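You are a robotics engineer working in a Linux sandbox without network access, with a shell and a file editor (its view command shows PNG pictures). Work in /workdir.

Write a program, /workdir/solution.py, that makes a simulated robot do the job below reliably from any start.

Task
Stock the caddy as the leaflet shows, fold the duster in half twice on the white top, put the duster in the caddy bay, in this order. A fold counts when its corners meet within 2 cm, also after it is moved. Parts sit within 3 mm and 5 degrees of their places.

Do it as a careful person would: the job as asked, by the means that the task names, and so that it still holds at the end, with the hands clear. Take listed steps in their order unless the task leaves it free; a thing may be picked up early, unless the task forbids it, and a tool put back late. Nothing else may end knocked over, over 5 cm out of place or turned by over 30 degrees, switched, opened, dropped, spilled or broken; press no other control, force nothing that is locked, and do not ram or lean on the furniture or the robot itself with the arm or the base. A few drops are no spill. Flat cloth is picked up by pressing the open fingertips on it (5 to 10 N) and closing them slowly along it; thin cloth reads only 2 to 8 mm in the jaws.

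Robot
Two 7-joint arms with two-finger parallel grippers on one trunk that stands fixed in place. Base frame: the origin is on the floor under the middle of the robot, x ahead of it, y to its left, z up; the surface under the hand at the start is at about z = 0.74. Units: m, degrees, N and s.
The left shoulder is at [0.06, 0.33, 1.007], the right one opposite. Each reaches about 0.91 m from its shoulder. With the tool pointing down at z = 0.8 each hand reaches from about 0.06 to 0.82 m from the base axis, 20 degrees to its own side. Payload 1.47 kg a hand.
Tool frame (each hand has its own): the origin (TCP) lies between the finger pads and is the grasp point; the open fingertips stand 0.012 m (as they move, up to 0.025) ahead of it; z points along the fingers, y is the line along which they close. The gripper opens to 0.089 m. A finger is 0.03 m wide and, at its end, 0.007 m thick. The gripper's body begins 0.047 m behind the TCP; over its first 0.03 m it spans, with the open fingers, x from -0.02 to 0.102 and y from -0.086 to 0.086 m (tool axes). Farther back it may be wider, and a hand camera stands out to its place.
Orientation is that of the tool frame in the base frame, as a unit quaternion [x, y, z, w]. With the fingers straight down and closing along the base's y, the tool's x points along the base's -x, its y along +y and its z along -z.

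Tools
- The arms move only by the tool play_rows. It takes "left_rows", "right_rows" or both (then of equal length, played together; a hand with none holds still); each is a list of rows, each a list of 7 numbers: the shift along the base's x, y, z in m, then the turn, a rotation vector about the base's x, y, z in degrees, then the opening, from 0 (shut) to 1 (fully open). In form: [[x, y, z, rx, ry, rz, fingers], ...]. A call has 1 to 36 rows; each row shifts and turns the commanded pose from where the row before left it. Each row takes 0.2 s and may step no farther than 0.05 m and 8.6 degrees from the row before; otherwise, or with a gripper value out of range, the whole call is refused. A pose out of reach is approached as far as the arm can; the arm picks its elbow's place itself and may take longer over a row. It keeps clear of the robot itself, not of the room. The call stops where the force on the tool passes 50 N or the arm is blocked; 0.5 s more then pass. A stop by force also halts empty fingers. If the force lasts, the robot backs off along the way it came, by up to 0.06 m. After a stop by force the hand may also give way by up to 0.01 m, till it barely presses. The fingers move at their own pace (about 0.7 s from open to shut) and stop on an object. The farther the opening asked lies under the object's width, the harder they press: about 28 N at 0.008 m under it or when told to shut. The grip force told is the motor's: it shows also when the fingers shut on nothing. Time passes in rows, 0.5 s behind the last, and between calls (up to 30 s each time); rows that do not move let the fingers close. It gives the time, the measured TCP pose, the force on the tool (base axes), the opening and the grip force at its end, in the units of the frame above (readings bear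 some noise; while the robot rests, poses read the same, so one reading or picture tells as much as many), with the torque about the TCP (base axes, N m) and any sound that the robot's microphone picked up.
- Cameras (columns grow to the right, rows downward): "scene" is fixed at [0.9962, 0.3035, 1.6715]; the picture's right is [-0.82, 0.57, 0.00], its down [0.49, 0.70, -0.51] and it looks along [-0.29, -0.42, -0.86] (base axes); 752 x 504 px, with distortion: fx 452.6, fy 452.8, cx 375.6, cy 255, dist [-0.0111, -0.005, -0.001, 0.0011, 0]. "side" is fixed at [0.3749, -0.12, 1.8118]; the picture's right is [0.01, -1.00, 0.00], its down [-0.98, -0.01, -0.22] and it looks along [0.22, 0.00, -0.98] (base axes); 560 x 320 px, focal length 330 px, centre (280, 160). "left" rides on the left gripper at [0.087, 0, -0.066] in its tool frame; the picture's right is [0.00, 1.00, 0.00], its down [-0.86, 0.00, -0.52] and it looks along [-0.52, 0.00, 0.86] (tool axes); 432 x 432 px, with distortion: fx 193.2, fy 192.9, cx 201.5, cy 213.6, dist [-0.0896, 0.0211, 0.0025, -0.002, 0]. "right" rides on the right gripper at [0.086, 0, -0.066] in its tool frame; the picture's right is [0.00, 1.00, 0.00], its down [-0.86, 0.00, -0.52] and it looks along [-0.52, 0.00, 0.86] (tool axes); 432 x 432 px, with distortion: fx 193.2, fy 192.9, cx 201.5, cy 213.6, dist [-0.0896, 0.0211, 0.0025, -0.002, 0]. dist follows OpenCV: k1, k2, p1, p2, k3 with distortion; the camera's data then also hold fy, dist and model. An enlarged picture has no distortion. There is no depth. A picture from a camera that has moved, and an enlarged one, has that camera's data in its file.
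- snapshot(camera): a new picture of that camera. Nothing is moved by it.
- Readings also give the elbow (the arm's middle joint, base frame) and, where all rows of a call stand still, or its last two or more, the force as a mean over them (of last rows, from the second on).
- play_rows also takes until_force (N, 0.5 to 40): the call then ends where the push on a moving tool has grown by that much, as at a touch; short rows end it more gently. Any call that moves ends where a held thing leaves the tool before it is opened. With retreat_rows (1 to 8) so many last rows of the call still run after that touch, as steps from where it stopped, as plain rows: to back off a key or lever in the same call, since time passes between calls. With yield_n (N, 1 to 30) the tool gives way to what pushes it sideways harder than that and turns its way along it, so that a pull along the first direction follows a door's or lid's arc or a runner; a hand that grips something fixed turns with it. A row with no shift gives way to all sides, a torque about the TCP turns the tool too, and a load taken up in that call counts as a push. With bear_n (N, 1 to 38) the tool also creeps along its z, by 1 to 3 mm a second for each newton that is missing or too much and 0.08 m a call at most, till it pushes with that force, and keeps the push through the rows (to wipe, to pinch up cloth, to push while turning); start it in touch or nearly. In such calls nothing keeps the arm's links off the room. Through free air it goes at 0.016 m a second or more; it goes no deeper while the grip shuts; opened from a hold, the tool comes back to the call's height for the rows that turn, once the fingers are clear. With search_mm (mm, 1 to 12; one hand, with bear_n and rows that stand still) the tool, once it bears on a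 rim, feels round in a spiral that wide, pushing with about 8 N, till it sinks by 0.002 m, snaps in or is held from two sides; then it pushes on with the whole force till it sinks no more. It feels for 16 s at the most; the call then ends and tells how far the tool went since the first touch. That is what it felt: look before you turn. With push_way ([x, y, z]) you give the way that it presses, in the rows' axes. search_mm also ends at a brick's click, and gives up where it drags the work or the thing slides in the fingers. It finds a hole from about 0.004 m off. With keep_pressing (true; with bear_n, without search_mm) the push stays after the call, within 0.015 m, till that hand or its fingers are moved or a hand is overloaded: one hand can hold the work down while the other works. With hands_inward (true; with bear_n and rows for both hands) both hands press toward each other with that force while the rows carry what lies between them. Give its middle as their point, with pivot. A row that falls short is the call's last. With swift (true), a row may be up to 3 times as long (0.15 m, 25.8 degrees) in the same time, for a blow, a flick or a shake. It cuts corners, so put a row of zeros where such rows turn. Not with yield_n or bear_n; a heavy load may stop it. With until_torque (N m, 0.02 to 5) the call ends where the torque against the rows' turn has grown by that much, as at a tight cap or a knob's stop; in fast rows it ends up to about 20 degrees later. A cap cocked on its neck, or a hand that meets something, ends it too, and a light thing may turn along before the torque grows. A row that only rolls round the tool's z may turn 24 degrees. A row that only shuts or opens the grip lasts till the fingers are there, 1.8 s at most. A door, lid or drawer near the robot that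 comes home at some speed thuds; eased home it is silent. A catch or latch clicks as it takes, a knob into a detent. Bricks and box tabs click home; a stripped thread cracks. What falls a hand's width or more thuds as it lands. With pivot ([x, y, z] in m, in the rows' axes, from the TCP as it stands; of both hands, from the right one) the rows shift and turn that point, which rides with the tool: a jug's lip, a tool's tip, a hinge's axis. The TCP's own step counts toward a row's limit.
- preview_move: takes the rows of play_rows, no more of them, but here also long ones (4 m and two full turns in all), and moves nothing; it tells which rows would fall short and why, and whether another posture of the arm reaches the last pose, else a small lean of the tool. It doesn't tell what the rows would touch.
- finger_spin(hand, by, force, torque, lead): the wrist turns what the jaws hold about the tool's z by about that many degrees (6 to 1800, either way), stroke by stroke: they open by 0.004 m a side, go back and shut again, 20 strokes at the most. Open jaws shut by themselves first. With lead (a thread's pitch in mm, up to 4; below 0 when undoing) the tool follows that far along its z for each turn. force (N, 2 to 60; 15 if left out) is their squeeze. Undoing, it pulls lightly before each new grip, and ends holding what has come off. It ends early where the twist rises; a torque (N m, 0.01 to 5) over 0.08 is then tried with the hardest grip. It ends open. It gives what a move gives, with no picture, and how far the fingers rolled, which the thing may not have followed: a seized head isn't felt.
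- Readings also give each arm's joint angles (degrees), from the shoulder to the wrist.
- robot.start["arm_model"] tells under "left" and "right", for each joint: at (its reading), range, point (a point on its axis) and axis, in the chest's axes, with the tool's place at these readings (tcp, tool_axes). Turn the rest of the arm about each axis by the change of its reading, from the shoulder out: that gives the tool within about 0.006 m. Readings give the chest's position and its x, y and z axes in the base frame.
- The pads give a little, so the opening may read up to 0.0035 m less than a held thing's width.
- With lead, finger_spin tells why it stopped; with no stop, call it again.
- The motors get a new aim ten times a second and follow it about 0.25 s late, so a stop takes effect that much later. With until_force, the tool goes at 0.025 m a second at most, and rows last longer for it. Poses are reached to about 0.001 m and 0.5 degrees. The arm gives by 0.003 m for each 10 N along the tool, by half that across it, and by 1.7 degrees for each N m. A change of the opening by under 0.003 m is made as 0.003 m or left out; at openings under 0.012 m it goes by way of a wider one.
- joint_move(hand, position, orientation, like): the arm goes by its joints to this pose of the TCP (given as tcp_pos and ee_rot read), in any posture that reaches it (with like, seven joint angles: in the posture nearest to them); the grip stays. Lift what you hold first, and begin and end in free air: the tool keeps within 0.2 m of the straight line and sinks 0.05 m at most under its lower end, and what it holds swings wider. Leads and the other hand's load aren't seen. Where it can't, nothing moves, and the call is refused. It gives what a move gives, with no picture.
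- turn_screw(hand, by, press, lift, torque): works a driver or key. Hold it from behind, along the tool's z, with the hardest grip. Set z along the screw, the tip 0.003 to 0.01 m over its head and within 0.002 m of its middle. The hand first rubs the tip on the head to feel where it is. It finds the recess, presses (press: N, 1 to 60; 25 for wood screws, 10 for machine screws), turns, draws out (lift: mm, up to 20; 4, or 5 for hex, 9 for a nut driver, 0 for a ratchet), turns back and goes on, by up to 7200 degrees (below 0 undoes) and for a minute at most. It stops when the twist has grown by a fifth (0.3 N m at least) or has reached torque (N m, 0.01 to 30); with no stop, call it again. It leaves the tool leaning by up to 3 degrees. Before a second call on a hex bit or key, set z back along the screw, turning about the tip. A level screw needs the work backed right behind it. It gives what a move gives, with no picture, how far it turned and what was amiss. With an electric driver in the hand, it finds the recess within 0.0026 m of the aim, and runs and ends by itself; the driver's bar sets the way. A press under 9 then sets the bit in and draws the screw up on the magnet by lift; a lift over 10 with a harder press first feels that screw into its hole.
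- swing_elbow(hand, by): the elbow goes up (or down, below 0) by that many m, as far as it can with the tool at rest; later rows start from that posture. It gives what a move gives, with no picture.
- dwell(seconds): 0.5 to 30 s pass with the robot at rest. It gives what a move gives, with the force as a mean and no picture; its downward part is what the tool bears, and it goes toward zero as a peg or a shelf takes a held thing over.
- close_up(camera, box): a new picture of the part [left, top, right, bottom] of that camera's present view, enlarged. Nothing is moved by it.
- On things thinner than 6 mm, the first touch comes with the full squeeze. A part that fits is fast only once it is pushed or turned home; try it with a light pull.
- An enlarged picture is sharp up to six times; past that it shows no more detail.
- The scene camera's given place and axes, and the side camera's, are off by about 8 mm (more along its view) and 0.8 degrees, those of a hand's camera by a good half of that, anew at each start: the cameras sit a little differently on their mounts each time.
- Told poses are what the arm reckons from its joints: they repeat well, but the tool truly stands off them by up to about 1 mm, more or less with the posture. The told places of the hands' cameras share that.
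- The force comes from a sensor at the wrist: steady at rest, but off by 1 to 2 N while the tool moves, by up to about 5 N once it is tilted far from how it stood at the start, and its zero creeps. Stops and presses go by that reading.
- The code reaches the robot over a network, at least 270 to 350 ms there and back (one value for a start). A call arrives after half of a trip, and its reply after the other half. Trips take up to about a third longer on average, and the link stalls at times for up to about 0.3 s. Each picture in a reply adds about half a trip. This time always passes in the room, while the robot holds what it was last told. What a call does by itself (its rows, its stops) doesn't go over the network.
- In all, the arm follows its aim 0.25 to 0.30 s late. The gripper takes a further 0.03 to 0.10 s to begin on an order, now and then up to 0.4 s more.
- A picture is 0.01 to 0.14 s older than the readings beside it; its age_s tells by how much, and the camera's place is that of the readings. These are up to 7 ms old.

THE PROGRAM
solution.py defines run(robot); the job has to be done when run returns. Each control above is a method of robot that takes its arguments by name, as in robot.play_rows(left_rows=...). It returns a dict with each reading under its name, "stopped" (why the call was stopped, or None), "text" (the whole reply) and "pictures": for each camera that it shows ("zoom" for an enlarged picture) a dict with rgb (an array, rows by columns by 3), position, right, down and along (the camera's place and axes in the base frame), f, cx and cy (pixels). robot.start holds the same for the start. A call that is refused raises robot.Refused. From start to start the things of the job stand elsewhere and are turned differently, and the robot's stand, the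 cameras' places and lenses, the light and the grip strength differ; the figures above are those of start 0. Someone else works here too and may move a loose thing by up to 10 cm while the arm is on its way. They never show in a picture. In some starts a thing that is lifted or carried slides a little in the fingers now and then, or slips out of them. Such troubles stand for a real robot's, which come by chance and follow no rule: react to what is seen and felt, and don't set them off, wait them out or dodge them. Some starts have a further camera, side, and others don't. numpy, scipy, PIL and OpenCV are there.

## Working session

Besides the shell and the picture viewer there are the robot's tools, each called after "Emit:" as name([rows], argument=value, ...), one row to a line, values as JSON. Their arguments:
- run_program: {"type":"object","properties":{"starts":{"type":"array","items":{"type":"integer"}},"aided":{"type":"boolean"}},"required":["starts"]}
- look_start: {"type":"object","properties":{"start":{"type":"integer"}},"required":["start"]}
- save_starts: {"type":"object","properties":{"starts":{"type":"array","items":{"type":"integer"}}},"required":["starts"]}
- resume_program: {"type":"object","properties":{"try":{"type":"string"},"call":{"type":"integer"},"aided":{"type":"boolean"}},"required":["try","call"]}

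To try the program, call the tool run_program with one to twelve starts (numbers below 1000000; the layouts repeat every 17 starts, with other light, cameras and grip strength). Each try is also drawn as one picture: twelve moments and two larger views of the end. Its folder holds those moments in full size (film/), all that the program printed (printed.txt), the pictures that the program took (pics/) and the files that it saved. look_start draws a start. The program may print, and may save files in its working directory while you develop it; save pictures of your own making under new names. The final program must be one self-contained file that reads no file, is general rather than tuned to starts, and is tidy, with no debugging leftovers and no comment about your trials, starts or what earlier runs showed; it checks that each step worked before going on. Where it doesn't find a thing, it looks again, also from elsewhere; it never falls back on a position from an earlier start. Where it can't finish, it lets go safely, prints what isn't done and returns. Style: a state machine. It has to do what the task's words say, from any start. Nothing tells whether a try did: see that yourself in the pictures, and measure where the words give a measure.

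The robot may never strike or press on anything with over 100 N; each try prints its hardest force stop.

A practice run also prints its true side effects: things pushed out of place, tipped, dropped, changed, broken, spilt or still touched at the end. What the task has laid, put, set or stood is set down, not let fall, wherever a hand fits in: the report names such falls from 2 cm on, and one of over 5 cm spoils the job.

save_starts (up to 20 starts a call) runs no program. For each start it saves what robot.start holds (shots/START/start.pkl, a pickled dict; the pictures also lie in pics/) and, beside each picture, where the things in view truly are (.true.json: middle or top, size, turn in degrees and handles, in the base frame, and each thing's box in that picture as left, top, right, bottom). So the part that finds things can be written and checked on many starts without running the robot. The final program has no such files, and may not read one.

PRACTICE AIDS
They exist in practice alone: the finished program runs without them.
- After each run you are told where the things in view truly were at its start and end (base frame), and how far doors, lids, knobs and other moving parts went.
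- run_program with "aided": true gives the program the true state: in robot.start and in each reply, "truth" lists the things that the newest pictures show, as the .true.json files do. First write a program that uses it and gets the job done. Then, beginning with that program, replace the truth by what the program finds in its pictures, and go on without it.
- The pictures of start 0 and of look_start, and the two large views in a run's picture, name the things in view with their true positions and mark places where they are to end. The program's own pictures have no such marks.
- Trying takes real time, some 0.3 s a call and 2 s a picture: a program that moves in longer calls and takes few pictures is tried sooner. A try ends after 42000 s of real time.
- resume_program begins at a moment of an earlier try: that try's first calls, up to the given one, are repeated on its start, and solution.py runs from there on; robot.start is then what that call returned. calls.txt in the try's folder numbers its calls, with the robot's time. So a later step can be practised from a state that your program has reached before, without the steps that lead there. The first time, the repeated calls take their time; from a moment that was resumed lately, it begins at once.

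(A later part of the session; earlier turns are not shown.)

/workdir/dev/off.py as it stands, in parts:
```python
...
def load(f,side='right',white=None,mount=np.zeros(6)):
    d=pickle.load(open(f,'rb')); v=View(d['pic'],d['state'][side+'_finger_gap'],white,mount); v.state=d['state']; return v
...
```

```bash
cd /workdir/dev; python3 - <<'E'
import cv2,numpy as np
d='../runs/045_start30/'
ims=[cv2.imread(d+p) for p in ('pics/000_scene.png','film/07_487s.png','pics/000_left.png','pics/003_left.png','pics/000_side.png')]
r=lambda im,h:cv2.resize(im,(int(im.shape[1]*h/im.shape[0]),h))
a=np.hstack([r(ims[0],480),r(ims[1],480)]);b=np.hstack([r(i,380) for i in ims[2:]])
W=max(a.shape[1],b.shape[1]);p=lambda x:np.pad(x,((0,0),(0,W-x.shape[1]),(0,0)))
cv2.imwrite('../v/a.png',np.vstack([p(a),p(b)]))
E
L=../runs/045_start30/log.txt; grep -E "up to ([4-9][0-9]|[0-9]{3}) N|stopped" $L | sed -E 's/ +/ /g; s/; the commanded pose is now the measured one//' | cut -c1-300 | tail -32
```

```text
195 joint t363.0/366 |l[0.5083 0.2629 1.0758] F[-1. 0.2 0. ] g84.0/0 J[72, -36, -54, 122, -22, 62, -73] ['the left forearm leant on something, up to 30 N', 'stopped (left hand): the arm was blocked (forearm on something outside)']
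199 joint t371.8/372 |l[0.5056 0.2623 1.0751] F[-0.7 0.1 0.2] g84.0/0 J[71, -36, -54, 123, -22, 62, -71] ['the left forearm leant on something, up to 35 N', 'hardest press of base, trunk or arm so far: 33 N', 'stopped (left hand): the arm was blocked (forearm on something outside)']
204 joint t382.8/379 |l[0.5025 0.2617 1.0751] F[-0.8 0.4 0.3] g84.0/0 J[70, -36, -52, 124, -22, 61, -68] ['the left forearm leant on something, up to 39 N', 'hardest press of base, trunk or arm so far: 33 N', 'stopped (left hand): the arm was blocked']
209 joint t392.4/386 |l[0.5007 0.2617 1.0758] F[-0.9 -0.1 0. ] g84.0/0 J[69, -37, -52, 124, -22, 61, -67] ['the left forearm leant on something, up to 25 N', 'hardest press of base, trunk or arm so far: 33 N', 'stopped (left hand): the arm was blocked']
214 joint t402.2/394 |l[0.4987 0.2621 1.0759] F[-0.9 0.2 0.2] g84.0/0 J[68, -37, -51, 125, -22, 60, -66] ['the left forearm leant on something, up to 21 N', 'hardest press of base, trunk or arm so far: 33 N', 'stopped (left hand): the arm was blocked']
219 joint t414.0/403 |l[0.4967 0.263 1.0766] F[-0.6 0.1 0.3] g84.0/0 J[66, -37, -50, 126, -22, 60, -63] ['the left forearm leant on something, up to 19 N', 'hardest press of base, trunk or arm so far: 33 N', 'stopped (left hand): the arm was blocked']
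224 joint t423.4/410 |l[0.4954 0.263 1.0771] F[-0.6 0.1 0.5] g84.0/0 J[66, -37, -49, 126, -22, 60, -62] ['the left forearm leant on something, up to 17 N', 'hardest press of base, trunk or arm so far: 33 N', 'stopped (left hand): the arm was blocked']
229 joint t435.4/419 |l[0.4929 0.2642 1.0777] F[-0.7 -0.1 0.4] g84.0/0 J[64, -38, -48, 127, -22, 59, -59] ['the left forearm leant on something, up to 25 N', 'hardest press of base, trunk or arm so far: 33 N', 'stopped (left hand): the arm was blocked']
234 joint t445.2/427 |l[0.4908 0.2641 1.0782] F[-0.7 0.1 0.5] g84.0/0 J[63, -38, -47, 128, -22, 59, -58] ['the left forearm leant on something, up to 24 N', 'hardest press of base, trunk or arm so far: 33 N', 'stopped (left hand): the arm was blocked']
239 joint t455.7/435 |l[0.4886 0.2651 1.0794] F[-0.9 0.2 0.3] g84.0/0 J[62, -38, -46, 128, -21, 58, -55] ['the left forearm leant on something, up to 27 N', 'hardest press of base, trunk or arm so far: 33 N', 'stopped (left hand): the arm was blocked']
270 joint t548.6/740 |l[0.6777 0.3538 1.0618] F[-1.5 1.1 0.3] g39.7/0 J[98, -45, -89, 107, -35, 39, 23] ['the left forearm leant on something, up to 17 N', 'hardest press of base, trunk or arm so far: 33 N', 'stopped (left hand): the force on the tool passed its limit at 137 N (the readings are from
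289 joint t600.0/835 |l[0.6248 0.3628 0.9579] F[-0.9 -0.1 0.4] g50.5/0 J[104, -66, -81, 109, -69, 72, 38] ['the left forearm leant on something, up to 50 N', 'hardest press of base, trunk or arm so far: 33 N', 'stopped (left hand): the force on the tool passed its limit at 68 N (the readings are fro
305 joint t637.1/908 |l[0.6231 0.2774 1.186 ] F[-1.2 0.5 0.1] g45.9/0 J[113, -65, -63, 88, -48, 79, 64] ['the left forearm leant on something, up to 43 N', 'hardest press of base, trunk or arm so far: 33 N', 'stopped (left hand): the force on the tool passed its limit at 71 N (the readings are from 
323 joint t689.9/1051 |l[0.6144 0.3638 0.9917] F[-0.8 0.1 0.2] g49.7/0 J[100, -64, -77, 111, -66, 71, 35] ['the left forearm leant on something, up to 46 N', 'hardest press of base, trunk or arm so far: 41 N', 'stopped (left hand): the force on the tool passed its limit at 161 N (the readings are fr
355 joint t776.0/1370 |l[0.6942 0.3328 1.1149] F[-1.2 -0.5 0.5] g40.0/0 J[109, -61, -75, 95, -62, 61, 30] ['the left forearm leant on something, up to 80 N', 'hardest press of base, trunk or arm so far: 41 N', 'stopped (left hand): the arm was blocked']
369 play_ t815.2/1462 |l[0.6493 0.3186 0.7948] F[-0.5 -0.8 0.2] g2.4/27 J[121, -75, -98, 104, -85, 72, 46] ['the left forearm leant on something, up to 43 N', 'hardest press of base, trunk or arm so far: 41 N', 'stopped in row 23 (left hand): the arm was blocked (forearm on something outside)']
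383 play_ t852.8/1641 |l[0.6627 0.3163 0.8103] F[-0.6 -1.1 0.1] g2.4/27 J[120, -75, -96, 106, -90, 69, 65] |r[ 0.6627 -0.038 0.8097] F[ 1.1 0.6 -1.1] g2.7/10 J[14, 41, 16, 90, -30, 38, 75] ['the left forearm leant on something, up to 14 N', 'hardest press of base, trunk or arm so far: 41 N', 'stoppe
 # TROUBLE the hands were stopped on their way
388 joint t872.0/1706 |l[0.5057 0.37 1.1633] F[-1.7 -0.5 0.4] g40.5/0 J[61, -56, -46, 126, -43, 59, 35] ['the left forearm leant on something, up to 45 N', 'hardest press of base, trunk or arm so far: 43 N', 'stopped (left hand): the arm was blocked']
395 play_ t886.0/1716 |l[0.5075 0.371 1.159 ] F[-1.3 -0.2 0.5] g40.5/0 J[64, -58, -47, 126, -46, 60, 40] ['the left forearm leant on something, up to 45 N', 'hardest press of base, trunk or arm so far: 43 N', 'stopped in row 2 (left hand): the arm was blocked (forearm on something outside)']
396 joint t888.2/1717 |l[0.4953 0.3686 1.1685] F[-1.5 -0.4 0.4] g40.5/0 J[64, -60, -45, 127, -47, 63, 40] ['the left forearm leant on something, up to 28 N', 'hardest press of base, trunk or arm so far: 43 N', 'stopped (left hand): the arm was blocked (forearm on something outside)']
410 joint t919.1/1777 |l[0.5734 0.333 1.0877] F[-1.3 0.1 0.1] g46.4/0 J[84, -48, -70, 113, -31, 60, 22] ['the left forearm leant on something, up to 64 N', 'hardest press of base, trunk or arm so far: 43 N', 'stopped (left hand): the arm was blocked']
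411 play_ t921.2/1779 |l[0.5727 0.3338 1.0855] F[-1.3 -0.1 0.6] g46.4/0 J[85, -50, -70, 113, -34, 62, 23] ['the left forearm leant on something, up to 28 N', 'hardest press of base, trunk or arm so far: 43 N', 'stopped in row 1 (left hand): the arm was blocked (forearm on something outside)']
412 joint t923.5/1781 |l[0.5543 0.3381 1.1128] F[-1.5 0.5 0.5] g46.4/0 J[80, -52, -63, 115, -33, 62, 23] ['the left forearm leant on something, up to 50 N', 'hardest press of base, trunk or arm so far: 43 N', 'stopped (left hand): the arm was blocked']
418 play_ t935.2/1790 |l[0.5539 0.3387 1.111 ] F[-1.5 0.1 0.6] g46.4/0 J[80, -52, -64, 115, -33, 62, 23] ['the left forearm leant on something, up to 38 N', 'hardest press of base, trunk or arm so far: 43 N', 'stopped in row 1 (left hand): the arm was blocked (forearm on something outside)']
419 joint t936.7/1791 |l[0.5369 0.3415 1.1359] F[-1.3 0.3 0.2] g46.4/0 J[73, -51, -58, 118, -30, 61, 20] ['the left forearm leant on something, up to 26 N', 'hardest press of base, trunk or arm so far: 43 N', 'stopped (left hand): the arm was blocked']
425 play_ t950.2/1801 |l[0.5406 0.3434 1.1284] F[-1.2 0.1 0.4] g46.4/0 J[74, -53, -59, 118, -32, 60, 25] ['the left forearm leant on something, up to 46 N', 'hardest press of base, trunk or arm so far: 45 N', 'stopped in row 2 (left hand): the arm was blocked (forearm on something outside)']
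426 joint t951.7/1802 |l[0.5288 0.346 1.1437] F[-1.6 0.3 0.6] g46.4/0 J[69, -52, -55, 120, -30, 59, 24] ['the left forearm leant on something, up to 19 N', 'hardest press of base, trunk or arm so far: 45 N', 'stopped (left hand): the arm was blocked']
432 play_ t964.9/1813 |l[0.5287 0.349 1.1407] F[-1.6 0.3 0.5] g46.4/0 J[70, -54, -56, 120, -31, 60, 25] ['the left forearm leant on something, up to 46 N', 'hardest press of base, trunk or arm so far: 45 N', 'stopped in row 1 (left hand): the arm was blocked (forearm on something outside)']
433 joint t966.4/1814 |l[0.5171 0.3507 1.1557] F[-1.4 0.1 0.3] g46.4/0 J[66, -53, -53, 121, -29, 59, 23] ['the left forearm leant on something, up to 21 N', 'hardest press of base, trunk or arm so far: 45 N', 'stopped (left hand): the arm was blocked']
434 joint t967.7/1815 |l[0.513 0.3507 1.1581] F[-1.4 0.5 0.5] g46.4/0 J[65, -54, -52, 122, -29, 59, 23] ['the left forearm leant on something, up to 35 N', 'hardest press of base, trunk or arm so far: 45 N', 'stopped (left hand): the arm was blocked']
435 joint t969.0/1816 |l[0.51 0.3511 1.1574] F[-1.1 0.2 0.3] g46.4/0 J[64, -54, -51, 122, -28, 59, 23] ['the left forearm leant on something, up to 39 N', 'hardest press of base, trunk or arm so far: 45 N', 'stopped (left hand): the arm was blocked (forearm on something outside)']
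```

View /workdir/v/a.png

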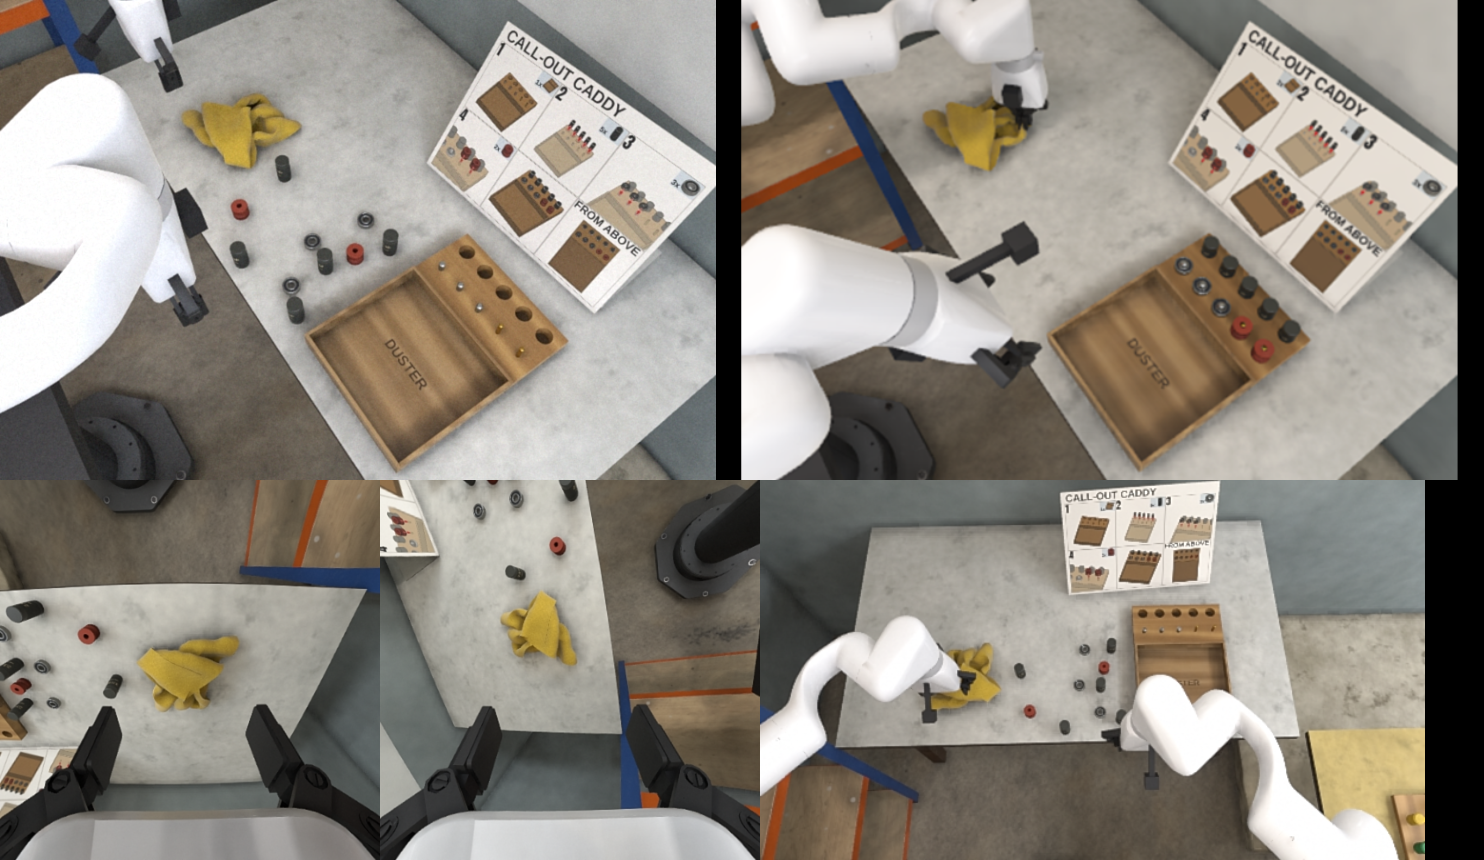

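```bash
cd /workdir/dev; cat > arm.py <<'E'
import pickle,numpy as np,re,glob,sys
from scipy.spatial.transform import Rotation as Ro
s=pickle.load(open('../runs/045_start30/start.pkl','rb'))
def fk(side,J):
    m=s['arm_model'][side]; P=[np.array(p,float) for p in m['point']]+[np.array(m['tcp'],float)]; A=[np.array(a,float) for a in m['axis']]
    for i in range(7):
        R=Ro.from_rotvec(A[i]*(J[i]-m['at'][i]),degrees=True).as_matrix(); c=P[i].copy()
        for k in range(i+1,8): P[k]=c+R@(P[k]-c)
        for k in range(i+1,7): A[k]=R@A[k]
    return np.array(P)+[0,0,1.007]
if __name__=='__main__':
    np.set_printoptions(precision=3,suppress=True,linewidth=200)
    for J in ([126,-36,-94,102,-37,77,-140],[74,-37,-56,120,-24,63,-77],[62,-38,-46,128,-21,58,-55],[98,-45,-89,107,-35,39,23],[104,-66,-81,109,-69,72,38],[113,-65,-63,88,-48,79,64],[121,-75,-98,104,-85,72,46]):
        P=fk('left',J); print(J,P[2],P[3],P[4],P[6])
    def ray(cam,u,v,z):
        p=s['pictures'][cam]; d=np.array(p['along'])+(u-p['cx'])/p['f']*np.array(p['right'])+(v-p['cy'])/p['f']*np.array(p['down']); return p['position']+d*(z-p['position'][2])/d[2]
    H=s['pictures']['side']['rgb'].shape[0]/380
    for u,v in ((917,800),(895,860),(763,712)):
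        print([ray('side',(u-760)*H,(v-480)*H,z) for z in (0,0.8)])
    for run in sorted(glob.glob('../runs/045_*')):
        best={}
        st=''
        for l in open(run+'/log.txt'):
            if 'STATE' in l: st=l.split()[2]
            for h,J in re.findall(r'\|([lr])\[[^|]*?J(\[[^]]*\])',l):
                side='left' if h=='l' else 'right'; P=fk(side,eval(J)); y=np.abs(P[2:7,1]); i=y.argmax()
                if y[i]>best.get((h,),(0,))[0]: best[(h,)]=(round(y[i],3),P[2+i].round(2).tolist(),l.split()[0],st[:6])
        print(run[-2:],*best.values())
E
python3 arm.py; grep -E "^(26[89]|270|32[123]) " ../runs/045_start30/log.txt | sed -E 's/ +/ /g' | cut -c1-520
```

```text
[126, -36, -94, 102, -37, 77, -140] [0.161 0.469 1.244] [0.205 0.441 1.242] [0.502 0.253 1.231] [0.562 0.204 1.135]
[74, -37, -56, 120, -24, 63, -77] [0.011 0.5   1.241] [0.06  0.489 1.259] [0.385 0.361 1.288] [0.476 0.307 1.225]
[62, -38, -46, 128, -21, 58, -55] [-0.025  0.489  1.238] [0.022 0.482 1.26 ] [0.349 0.354 1.278] [0.444 0.301 1.22 ]
[98, -45, -89, 107, -35, 39, 23] [0.089 0.535 1.214] [0.141 0.527 1.215] [0.484 0.456 1.201] [0.597 0.413 1.175]
[104, -66, -81, 109, -69, 72, 38] [0.125 0.59  1.126] [0.174 0.574 1.134] [0.495 0.435 1.168] [0.582 0.381 1.1  ]
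[113, -65, -63, 88, -48, 79, 64] [0.164 0.574 1.131] [0.203 0.547 1.152] [0.488 0.443 1.33 ] [0.574 0.361 1.299]
[121, -75, -98, 104, -85, 72, 46] [0.206 0.573 1.083] [0.251 0.547 1.076] [0.552 0.373 1.027] [0.623 0.321 0.94 ]
[array([0.468, 0.57 , 0.   ]), array([0.342, 0.309, 0.8  ])]
[array([0.249, 0.63 , 0.   ]), array([0.207, 0.346, 0.8  ])]
[array([0.844, 1.252, 0.   ]), array([0.574, 0.729, 0.8  ])]
30 (np.float64(0.609), [0.05, 0.61, 1.1], '382', 'FOLD_O') (np.float64(0.564), [0.59, -0.56, 1.04], '11', 'FIND_C')
31 (np.float64(0.488), [0.26, 0.49, 1.15], '603', 'FOLD_T') (np.float64(0.574), [0.59, -0.57, 1.04], '11', 'FIND_C')
32 (np.float64(0.483), [0.26, 0.48, 1.16], '283', 'FOLD_T') (np.float64(0.571), [0.58, -0.57, 1.05], '11', 'FIND_C')
33 (np.float64(0.491), [0.26, 0.49, 1.15], '690', 'FOLD_T') (np.float64(0.563), [0.6, -0.56, 1.04], '11', 'FIND_C')
34 (np.float64(0.49), [0.26, 0.49, 1.15], '354', 'FOLD_T') (np.float64(0.558), [0.6, -0.56, 1.04], '11', 'FIND_C')
35 (np.float64(0.483), [0.26, 0.48, 1.16], '664', 'FOLD_T') (np.float64(0.571), [0.6, -0.57, 1.05], '11', 'FIND_C')
36 (np.float64(0.483), [0.26, 0.48, 1.16], '686', 'FOLD_T') (np.float64(0.574), [0.59, -0.57, 1.05], '11', 'FIND_C')
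37 (np.float64(0.49), [0.26, 0.49, 1.15], '812', 'FOLD_T') (np.float64(0.575), [0.59, -0.57, 1.03], '11', 'FIND_C')
38 (np.float64(0.349), [-0.08, 0.35, 1.27], '2', 'FIND_C') (np.float64(0.568), [0.59, -0.57, 1.05], '11', 'FIND_C')
39 (np.float64(0.421), [0.21, 0.42, 1.24], '327', 'FOLD_O') (np.float64(0.571), [0.58, -0.57, 1.04], '11', 'FIND_C')
40 (np.float64(0.419), [0.21, 0.42, 1.24], '322', 'FOLD_O') (np.float64(0.573), [0.6, -0.57, 1.04], '11', 'FIND_C')
41 (np.float64(0.349), [-0.08, 0.35, 1.27], '2', 'FIND_C') (np.float64(0.566), [0.59, -0.57, 1.05], '11', 'FIND_C')
268 play_ t544.0/733 |l[0.7788 0.2853 0.7777] F[-0.6 -0.2 0.3] g39.7/0 J[155, -57, -143, 83, -57, 31, 37] |r[ 0.7779 -0.0394 0.7745] F[ 0.3 -0.2 2.4] g40.5/0 J[21, 62, 5, 62, -24, 35, 118] ['hardest press of base, trunk or arm so far: 33 N']
269 play_ t546.1/738 |l[0.7767 0.2861 0.8529] F[-0.8 -0.3 0.2] g39.7/0 J[151, -50, -136, 85, -53, 38, 34] |r[ 0.7771 -0.039 0.8524] F[ 0.3 0. -0.3] g40.5/0 J[21, 55, 6, 62, -22, 42, 115] ['hardest press of base, trunk or arm so far: 33 N']
270 joint t548.6/740 |l[0.6777 0.3538 1.0618] F[-1.5 1.1 0.3] g39.7/0 J[98, -45, -89, 107, -35, 39, 23] ['the left forearm leant on something, up to 17 N', 'hardest press of base, trunk or arm so far: 33 N', 'stopped (left hand): the force on the tool passed its limit at 137 N (the readings are from after the stop); the commanded pose is now the measured one']
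321 play_ t686.0/1047 |l[0.6462 0.3416 0.7805] F[-0.4 -0.5 0.2] g49.7/0 J[119, -74, -100, 105, -84, 69, 44] ['hardest press of base, trunk or arm so far: 33 N']
322 play_ t688.1/1050 |l[0.6464 0.3413 0.86 ] F[-0.4 -0.4 -0.2] g49.7/0 J[118, -69, -93, 103, -77, 75, 42] ['hardest press of base, trunk or arm so far: 33 N']
323 joint t689.9/1051 |l[0.6144 0.3638 0.9917] F[-0.8 0.1 0.2] g49.7/0 J[100, -64, -77, 111, -66, 71, 35] ['the left forearm leant on something, up to 46 N', 'hardest press of base, trunk or arm so far: 41 N', 'stopped (left hand): the force on the tool passed its limit at 161 N (the readings are from after the stop); the commanded pose is now the measured one']
```

```bash
cd /workdir/dev; python3 - <<'E'
import pickle,glob,numpy as np
for f in sorted(glob.glob('../shots/*/start.pkl'))[:0]+sorted(glob.glob('../runs/045*/start.pkl')):
    s=pickle.load(open(f,'rb')); print(f[-20:-10],np.round(s['left_joint angles']).astype(int).tolist(),s['left_elbow'],np.round(s['right_joint angles']).astype(int).tolist(),s['right_elbow'])
E
grep -E "^(59[6-9]|60[0-9]) " ../runs/045_start31/log.txt | sed -E 's/ +/ /g; s/F\[[^]]*\]//g' | cut -c1-230; ./ll 045_start38 "STATE|TROUBLE|stopped|left |caddy|pick" | head -120 | cut -c1-130 | tail -75
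```

```text
45_start30 [126, -36, -94, 102, -37, 77, -140] [0.2049, 0.4412, 1.242] [77, -36, -44, 123, -25, 86, -139] [0.0641, -0.4792, 1.265]
45_start31 [107, -30, -78, 116, -31, 73, -139] [0.1489, 0.446, 1.2659] [88, -35, -64, 116, -31, 82, -146] [0.1018, -0.481, 1.2602]
45_start32 [40, -10, -13, 120, -2, 69, -152] [0.0671, 0.3391, 1.304] [82, -30, -48, 120, -22, 81, -139] [0.0831, -0.4489, 1.279]
45_start33 [32, -6, -3, 119, 0, 67, -151] [0.079, 0.3212, 1.304] [-66, 29, 92, 109, -30, 74, -144] [0.165, -0.4361, 1.2638]
45_start34 [27, -4, 3, 116, 0, 68, -150] [0.0861, 0.313, 1.3029] [74, -41, -42, 125, -26, 88, -139] [0.05, -0.497, 1.2529]
45_start35 [41, -7, -12, 114, -2, 73, -150] [0.0769, 0.3291, 1.3041] [77, -38, -46, 127, -26, 83, -138] [0.0623, -0.486, 1.2611]
45_start36 [39, -17, -14, 118, -4, 79, -154] [0.0392, 0.3641, 1.3021] [79, -33, -44, 116, -22, 88, -140] [0.0721, -0.4622, 1.2741]
45_start37 [41, -8, -12, 114, -2, 73, -150] [0.076, 0.33, 1.304] [80, -34, -47, 123, -24, 82, -138] [0.074, -0.4672, 1.2709]
45_start38 [24, -2, 2, 105, 0, 77, -154] [0.0959, 0.3119, 1.3017] [76, -39, -43, 123, -26, 88, -139] [0.0591, -0.488, 1.2589]
45_start39 [68, -16, -42, 113, -11, 79, -151] [0.076, 0.3831, 1.299] [82, -29, -48, 117, -21, 84, -139] [0.0842, -0.4439, 1.281]
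45_start40 [41, -8, -12, 115, -2, 73, -150] [0.0729, 0.333, 1.304] [100, -41, -59, 110, -34, 93, -133] [0.1348, -0.49, 1.2468]
45_start41 [40, -16, -14, 120, -4, 75, -153] [0.0451, 0.3589, 1.3031] [75, -40, -44, 126, -26, 86, -139] [0.0541, -0.494, 1.2551]
596 play_ t1462.4/3325 |l[0.5841 0.029 0.7702]  g2.0/28 J[62, 38, -28, 116, 48, 9, 158] |r[ 0.7055 -0.0129 0.7689]  g3.2/28 J[22, 65, 11, 50, -14, 63, 52] 
597 play_ t1465.8/3343 |l[0.5648 0.0285 0.9444]  g2.0/28 J[100, 29, -74, 116, 40, 35, 166] |r[ 0.6845 -0.0129 0.9459]  g3.2/28 J[23, 52, 12, 44, -12, 81, 51] 
599 play_ t1471.7/3375 |l[0.783 0.0482 0.9327]  g2.0/28 J[17, 41, 11, 85, 62, 1, 38] |r[ 0.7824 -0.0787 0.9346]  g3.2/28 J[50, 44, -37, 90, -15, 9, 137] 
601 play_ t1477.8/3411 |l[0.5289 0.0483 0.7722]  g2.0/28 J[-25, 75, 66, 137, 22, -66, 37] |r[ 0.5269 -0.0775 0.7741]  g3.2/29 J[100, 56, -59, 141, 6, -19, 153] 
602 play_ t1479.7/3419 |l[0.5291 0.0483 0.7723]  g24.0/0 J[-25, 75, 66, 137, 22, -66, 37] |r[ 0.5271 -0.0777 0.7741]  g24.0/0 J[100, 56, -59, 141, 5, -19, 153] 
603 play_ t1482.5/3425 |l[0.4865 0.0742 0.8877]  g24.0/0 J[-38, 61, 88, 150, 43, -65, 34] |r[ 0.4805 -0.0728 0.8921]  g24.0/0 J[129, 43, -85, 150, 8, -3, 142] 
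604 joint t1485.9/3427 |l[0.4593 0.3296 1.0795]  g24.0/0 J[7, -38, -5, 143, -6, 45, 4] 
605 joint t1490.0/3429 |r[ 0.4611 -0.3299 1.0803]  g24.0/0 J[7, -38, -6, 143, -6, 45, 4] 
606 play_ t1493.3/3431 |r[ 0.501 -0.0218 0.9787]  g88.8/0 J[3, -1, 37, 125, -31, 36, 62] 
607 pic right 
608 play_ t1497.4/3434 |r[ 0.7123 -0.124 0.8512]  g88.8/0 J[4, 61, 24, 46, -10, 80, 69] 
609 pic right 
 # left .0 [ .660 -.459 21.165] [ .6 -.1 .6]
 # left .000 [-.339 .740 21.065] [.4 .2 .7]
 # left .001 [ .460 -.159 21.165] [-.3 -.2 .6]
 # caddy [ .857 -.375 .768 ] .449 .707
 # left .0 [-.221 .784 20.954] [ .3 -.1 .2]
 # left .000 [-.621 -.015 17.554] [-.7 1.1 -.3]
 # left .001 [ .278 -.115 -1.145] [-2.6 2.5 2.2]
 # STATE STOCK 297.1
 # pick bearing (np.float64(9.848),30.0,.044,.032)
 # caddy [ .859 -.373 .768 ] .401 .898
 # left .0 [ .087 .298 14.454] [.2 .4 . ]
 # left .000 [-.912 -.301 -1.645] [-.6 .3 -.2]
 # STATE STOCK 324.9
 # pick bearing (np.float64(13.936),30.0,.044,.032)
 # caddy [ .858 -.374 .768 ] .304 .903
 # left .0 [-.644 -1.018 13.774] [-.1 .3 . ]
 # left .000 [ .455 -.518 10.874] [ .4 .2 -.4]
 # left .001 [ .255 -.518 7.174] [ 3.2 -1.1 -.3]
 # caddy [ .858 -.373 .768 ] .305 .831
 # left .0 [ .331 -.055 12.267] [ 1.2 .2 -.8]
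 # left .000 [ .131 -.455 10.367] [.3 .4 1. ]
 # left .001 [ .231 -.555 10.367] [1. .3 .9]
 # caddy [ .853 -.371 .768 ] 1.139 .901
 # left .0 [ 2.491 .287 22.319] [.4 .1 1.2]
 # left .000 [-1.508 -.412 10.919] [ 4.4 1. -.9]
 # left .001 [-1.408 -.412 10.919] [.8 .4 .9]
 # TROUBLE a bearing would not go into its place
 # caddy [ .847 -.368 .768 ] 2.125 .815
 # STATE STOCK 405.4
 # pick bearing (np.float64(14.664),30.0,.044,.032)
 # caddy [ .847 -.369 .768 ] 2.113 .884
 # left .0 [-.624 -.320 13.584] [.3 .7 . ]
 # left .000 [ .575 .279 12.084] [ .5 .4 -.3]
 # left .001 [-.324 -.720 5.984] [.9 .6 . ]
 # caddy [ .843 -.368 .768 ] 2.767 .837
 # left .0 [-.006 -.175 7.254] [.2 .6 .1]
 # left .000 [ .193 -.475 6.654] [ .8 .4 -.2]
 # left .001 [ .093 -.175 5.954] [ .7 .4 -.1]
 # caddy [ .84 -.367 .768 ] 3.308 .781
 # left .0 [-.145 .025 2.232] [1.3 .4 .6]
 # left .000 [-.245 -.174 1.632] [ 1.2 .7 -.1]
 # left .001 [.154 .025 1.732] [-.1 .3 .7]
 # TROUBLE a bearing would not go into its place
 # caddy [ .839 -.366 .768 ] 3.495 .675
 # STATE STOCK 491.9
 # pick bearing (np.float64(15.960),30.0,.044,.032)
 # caddy [ .839 -.366 .768 ] 3.429 .864
 # left .0 [-.326 -.110 13.912] [ .3 .1 -.1]
 # left .000 [-.126 -.910 6.412] [-.1 -.5 .4]
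 # left .001 [.573 .189 5.712] [ .5 . -.4]
 # caddy [ .839 -.366 .768 ] 3.370 .884
 # left .0 [-.008 .02 14.261] [ .6 .2 -.1]
 # left .000 [-.108 -.28 13.461] [-.9 .2 -.7]
 # left .001 [-.108 -.38 -.338] [-4.5 -.9 6.5]
 # STATE STOCK 541.4
 # pick bearing (np.float64(11.289),30.0,.044,.032)
 # caddy [ .839 -.366 .768 ] 3.498 .928
 # left .0 [-.084 -1.243 12.831] [-.2 .8 . ]
 # left .000 [ .215 .156 12.331] [.8 .1 .2]
 # left .001 [-.184 -.343 6.631] [.8 .2 . ]
 # caddy [ .837 -.365 .768 ] 3.395 .809
 # left .0 [-.154 -.346 2.075] [.9 .5 1.3]
 # left .000 [-.054 -.146 1.075] [.7 .3 . ]
 # STATE STOCK 588.0
 # pick bobbin (np.float64(8.070),30.0,.042,.030)
 # caddy [ .837 -.365 .768 ] 3.522 .797
 # left .0 [-.807 -.455 26.683] [.3 .9 .1]
 # left .000 [ .192 -.055 25.183] [ 1.3 -.5 -.9]
 # left .001 [-.107 -.155 15.583] [-.7 -.7 1.2]
 # caddy [ .836 -.363 .768 ] 3.756 .655
 # left .0 [-.598 -.266 19.161 ] [.2 .9 .1]
 # left .000 [-.198 -.066 -1.139 ] [ 1.1 -.2 -3. ]
 # STATE STOCK 631.4
 # pick bobbin (np.float64(19.540),30.0,.042,.030)
 # caddy [ .836 -.363 .768 ] 3.957 .916
```

```bash
cd /workdir/dev; for r in 30 31 32 33 34 35 36 37 38 39 40 41; do echo $r $(./ll 045_start$r calibrated | head -1) "firsts:" $(./ll 045_start$r "left \.0 " | sed -E 's/.*\[ ?([^]]*)\] \[.*/\1/' | awk '{printf "%d ", $3}'); done; ./ll 045_start38 "held|caddy|left \.0 " | head -24 | cut -c1-120;  python3 - <<'E'
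import pickle
s=pickle.load(open('../runs/045_start38/start.pkl','rb'))
for t in s['truth']:
    if 'caddy' in t['name']: print(t)
p=s['pictures']['right']; print({k:v for k,v in p.items() if k!='rgb'})
E
```

```text
30 # calibrated [ .856 -.375 .767] .089 [ .002 .000 -.001 .541 .731 -.454 ] .985 firsts: 0 0 0 20 20 13 14 1 -1 26
31 # calibrated [ .856 -.375 .767] -.379 [-.003 .004 -.002 .442 -.045 .055] .979 firsts: 0 0 0 0 0 0 0 0 -1 26
32 # calibrated [ .856 -.374 .767] -.107 [-.001 .001 -.015 .342 -.296 .249] .988 firsts: 1 0 0 0 -1 0 0 0 9 12
33 # calibrated [ .856 -.374 .767] -.269 [-.002 .000 .000 .252 .302 -.203] .991 firsts: 0 0 0 0 19 -1 13 0 0 13 26 15
34 # calibrated [ .857 -.374 .768 ] -.340 [.003 .000 .005 .126 .113 .049] .980 firsts: 0 0 0 0 21 -1 -1 -1 27 -1
35 # calibrated [ .856 -.375 .767] -.403 [ .000 .003 .002 -.265 .071 .013] .977 firsts: 0 0 0 0 21 0 0 0 -1 -1
36 # calibrated [ .855 -.375 .767] .061 [-.001 -.005 .003 .298 -.205 -.133] .985 firsts: 0 20 0 -1 20 13 -1 13 -1 25
37 # calibrated [ .854 -.372 .768] .511 [-.005 .002 -.002 .089 .047 -.521] .976 firsts: 19 0 -1 -1 19 -1 -1 0 26 -2 -2
38 # calibrated [ .855 -.374 .768 ] .398 [ . -.003 -.003 -.420 -.269 -.090] .977 firsts: 20 21 20 20 0 21 0 21 21 20 14 13 12 22 13 7 2 13 14 12 2 26 19 27 23
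39 # calibrated [ .857 -.374 .767] .223 [-.001 -.001 -.005 .151 -.097 -.010] .992 firsts: 0 0 0 -1 20 -1 -1 -1 -1 -2
40 # calibrated [ .856 -.374 .768] .124 [-.003 .002 -.002 -.043 -.174 .203] .963 firsts: 0 21 0 0 0 13 13 13 25 27
41 # calibrated [ .856 -.374 .767] -.030 [ .001 -.003 -.001 .206 .210 .166] .969 firsts: -1 0 0 0
 # caddy [ .856 -.374 .768 ] .368 .720
 # held [-.444 -.876 -1.569] [.007 .000 1. ] .969
 # left .0 [-.166 -.203 20.825] [ .4 .1 -.1]
 # caddy [ .857 -.374 .768 ] .014 .758
 # held [-.701 -.822 -.49 ] [.007 . 1. ] 1.0
 # left .0 [ .307 -.385 21.718] [-.3 .2 .4]
 # caddy [ .857 -.374 .768 ] .002 .723
 # held [-.145 -.011 -.534] [.003 . 1. ] 1.0
 # left .0 [-.486 -.043 20.984] [-.1 .4 .4]
 # caddy [ .857 -.374 .768 ] -.001 .737
 # held [-.193 .012 -.580] [.015 . .999] 1.0
 # left .0 [-.512 -.595 20.201] [-.6 -.2 -.4]
 # caddy [ .858 -.372 .768 ] .054 .829
 # caddy [ .858 -.374 .768 ] .018 .741
 # held [-.551 -.954 -1.060] [ .010 -. .999] 1.0
 # left .0 [-.787 -1.189 -.476] [ . .1 -.1]
 # caddy [ .857 -.374 .768 ] .035 .772
 # held [-1.088 -.726 -.127] [ .001 -. 1. ] 1.0
 # left .0 [-.085 -.341 21.092] [-.1 .3 -.2]
 # caddy [ .857 -.374 .768 ] .081 .722
 # held [ .127 -.687 -1.393] [.012 .000 .999] 1.0
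 # left .0 [-.386 .128 .507] [-.3 -.4 .3]
 # caddy [ .857 -.375 .768 ] .426 .707
 # held [-1.329 -.662 -.888 ] [ .003 -. 1. ] .882
{'name': 'caddy bay', 'top': [0.649, -0.375, 0.746], 'size': [0.238, 0.211], 'yaw': -90.0}
{'position': array([ 0.3114, -0.2357,  1.134 ]), 'right': array([-0.002 ,  1.    ,  0.0013]), 'down': array([0.855 , 0.001 , 0.5186]), 'along': array([ 0.5186,  0.0021, -0.855 ]), 'f': 193.2, 'cx': 201.5, 'cy': 213.6, 'fy': 192.9, 'dist': array([-0.0896,  0.0211,  0.0025, -0.002 ,  0.    ]), 'model': 'radial', 'age_s': 0.043}
```

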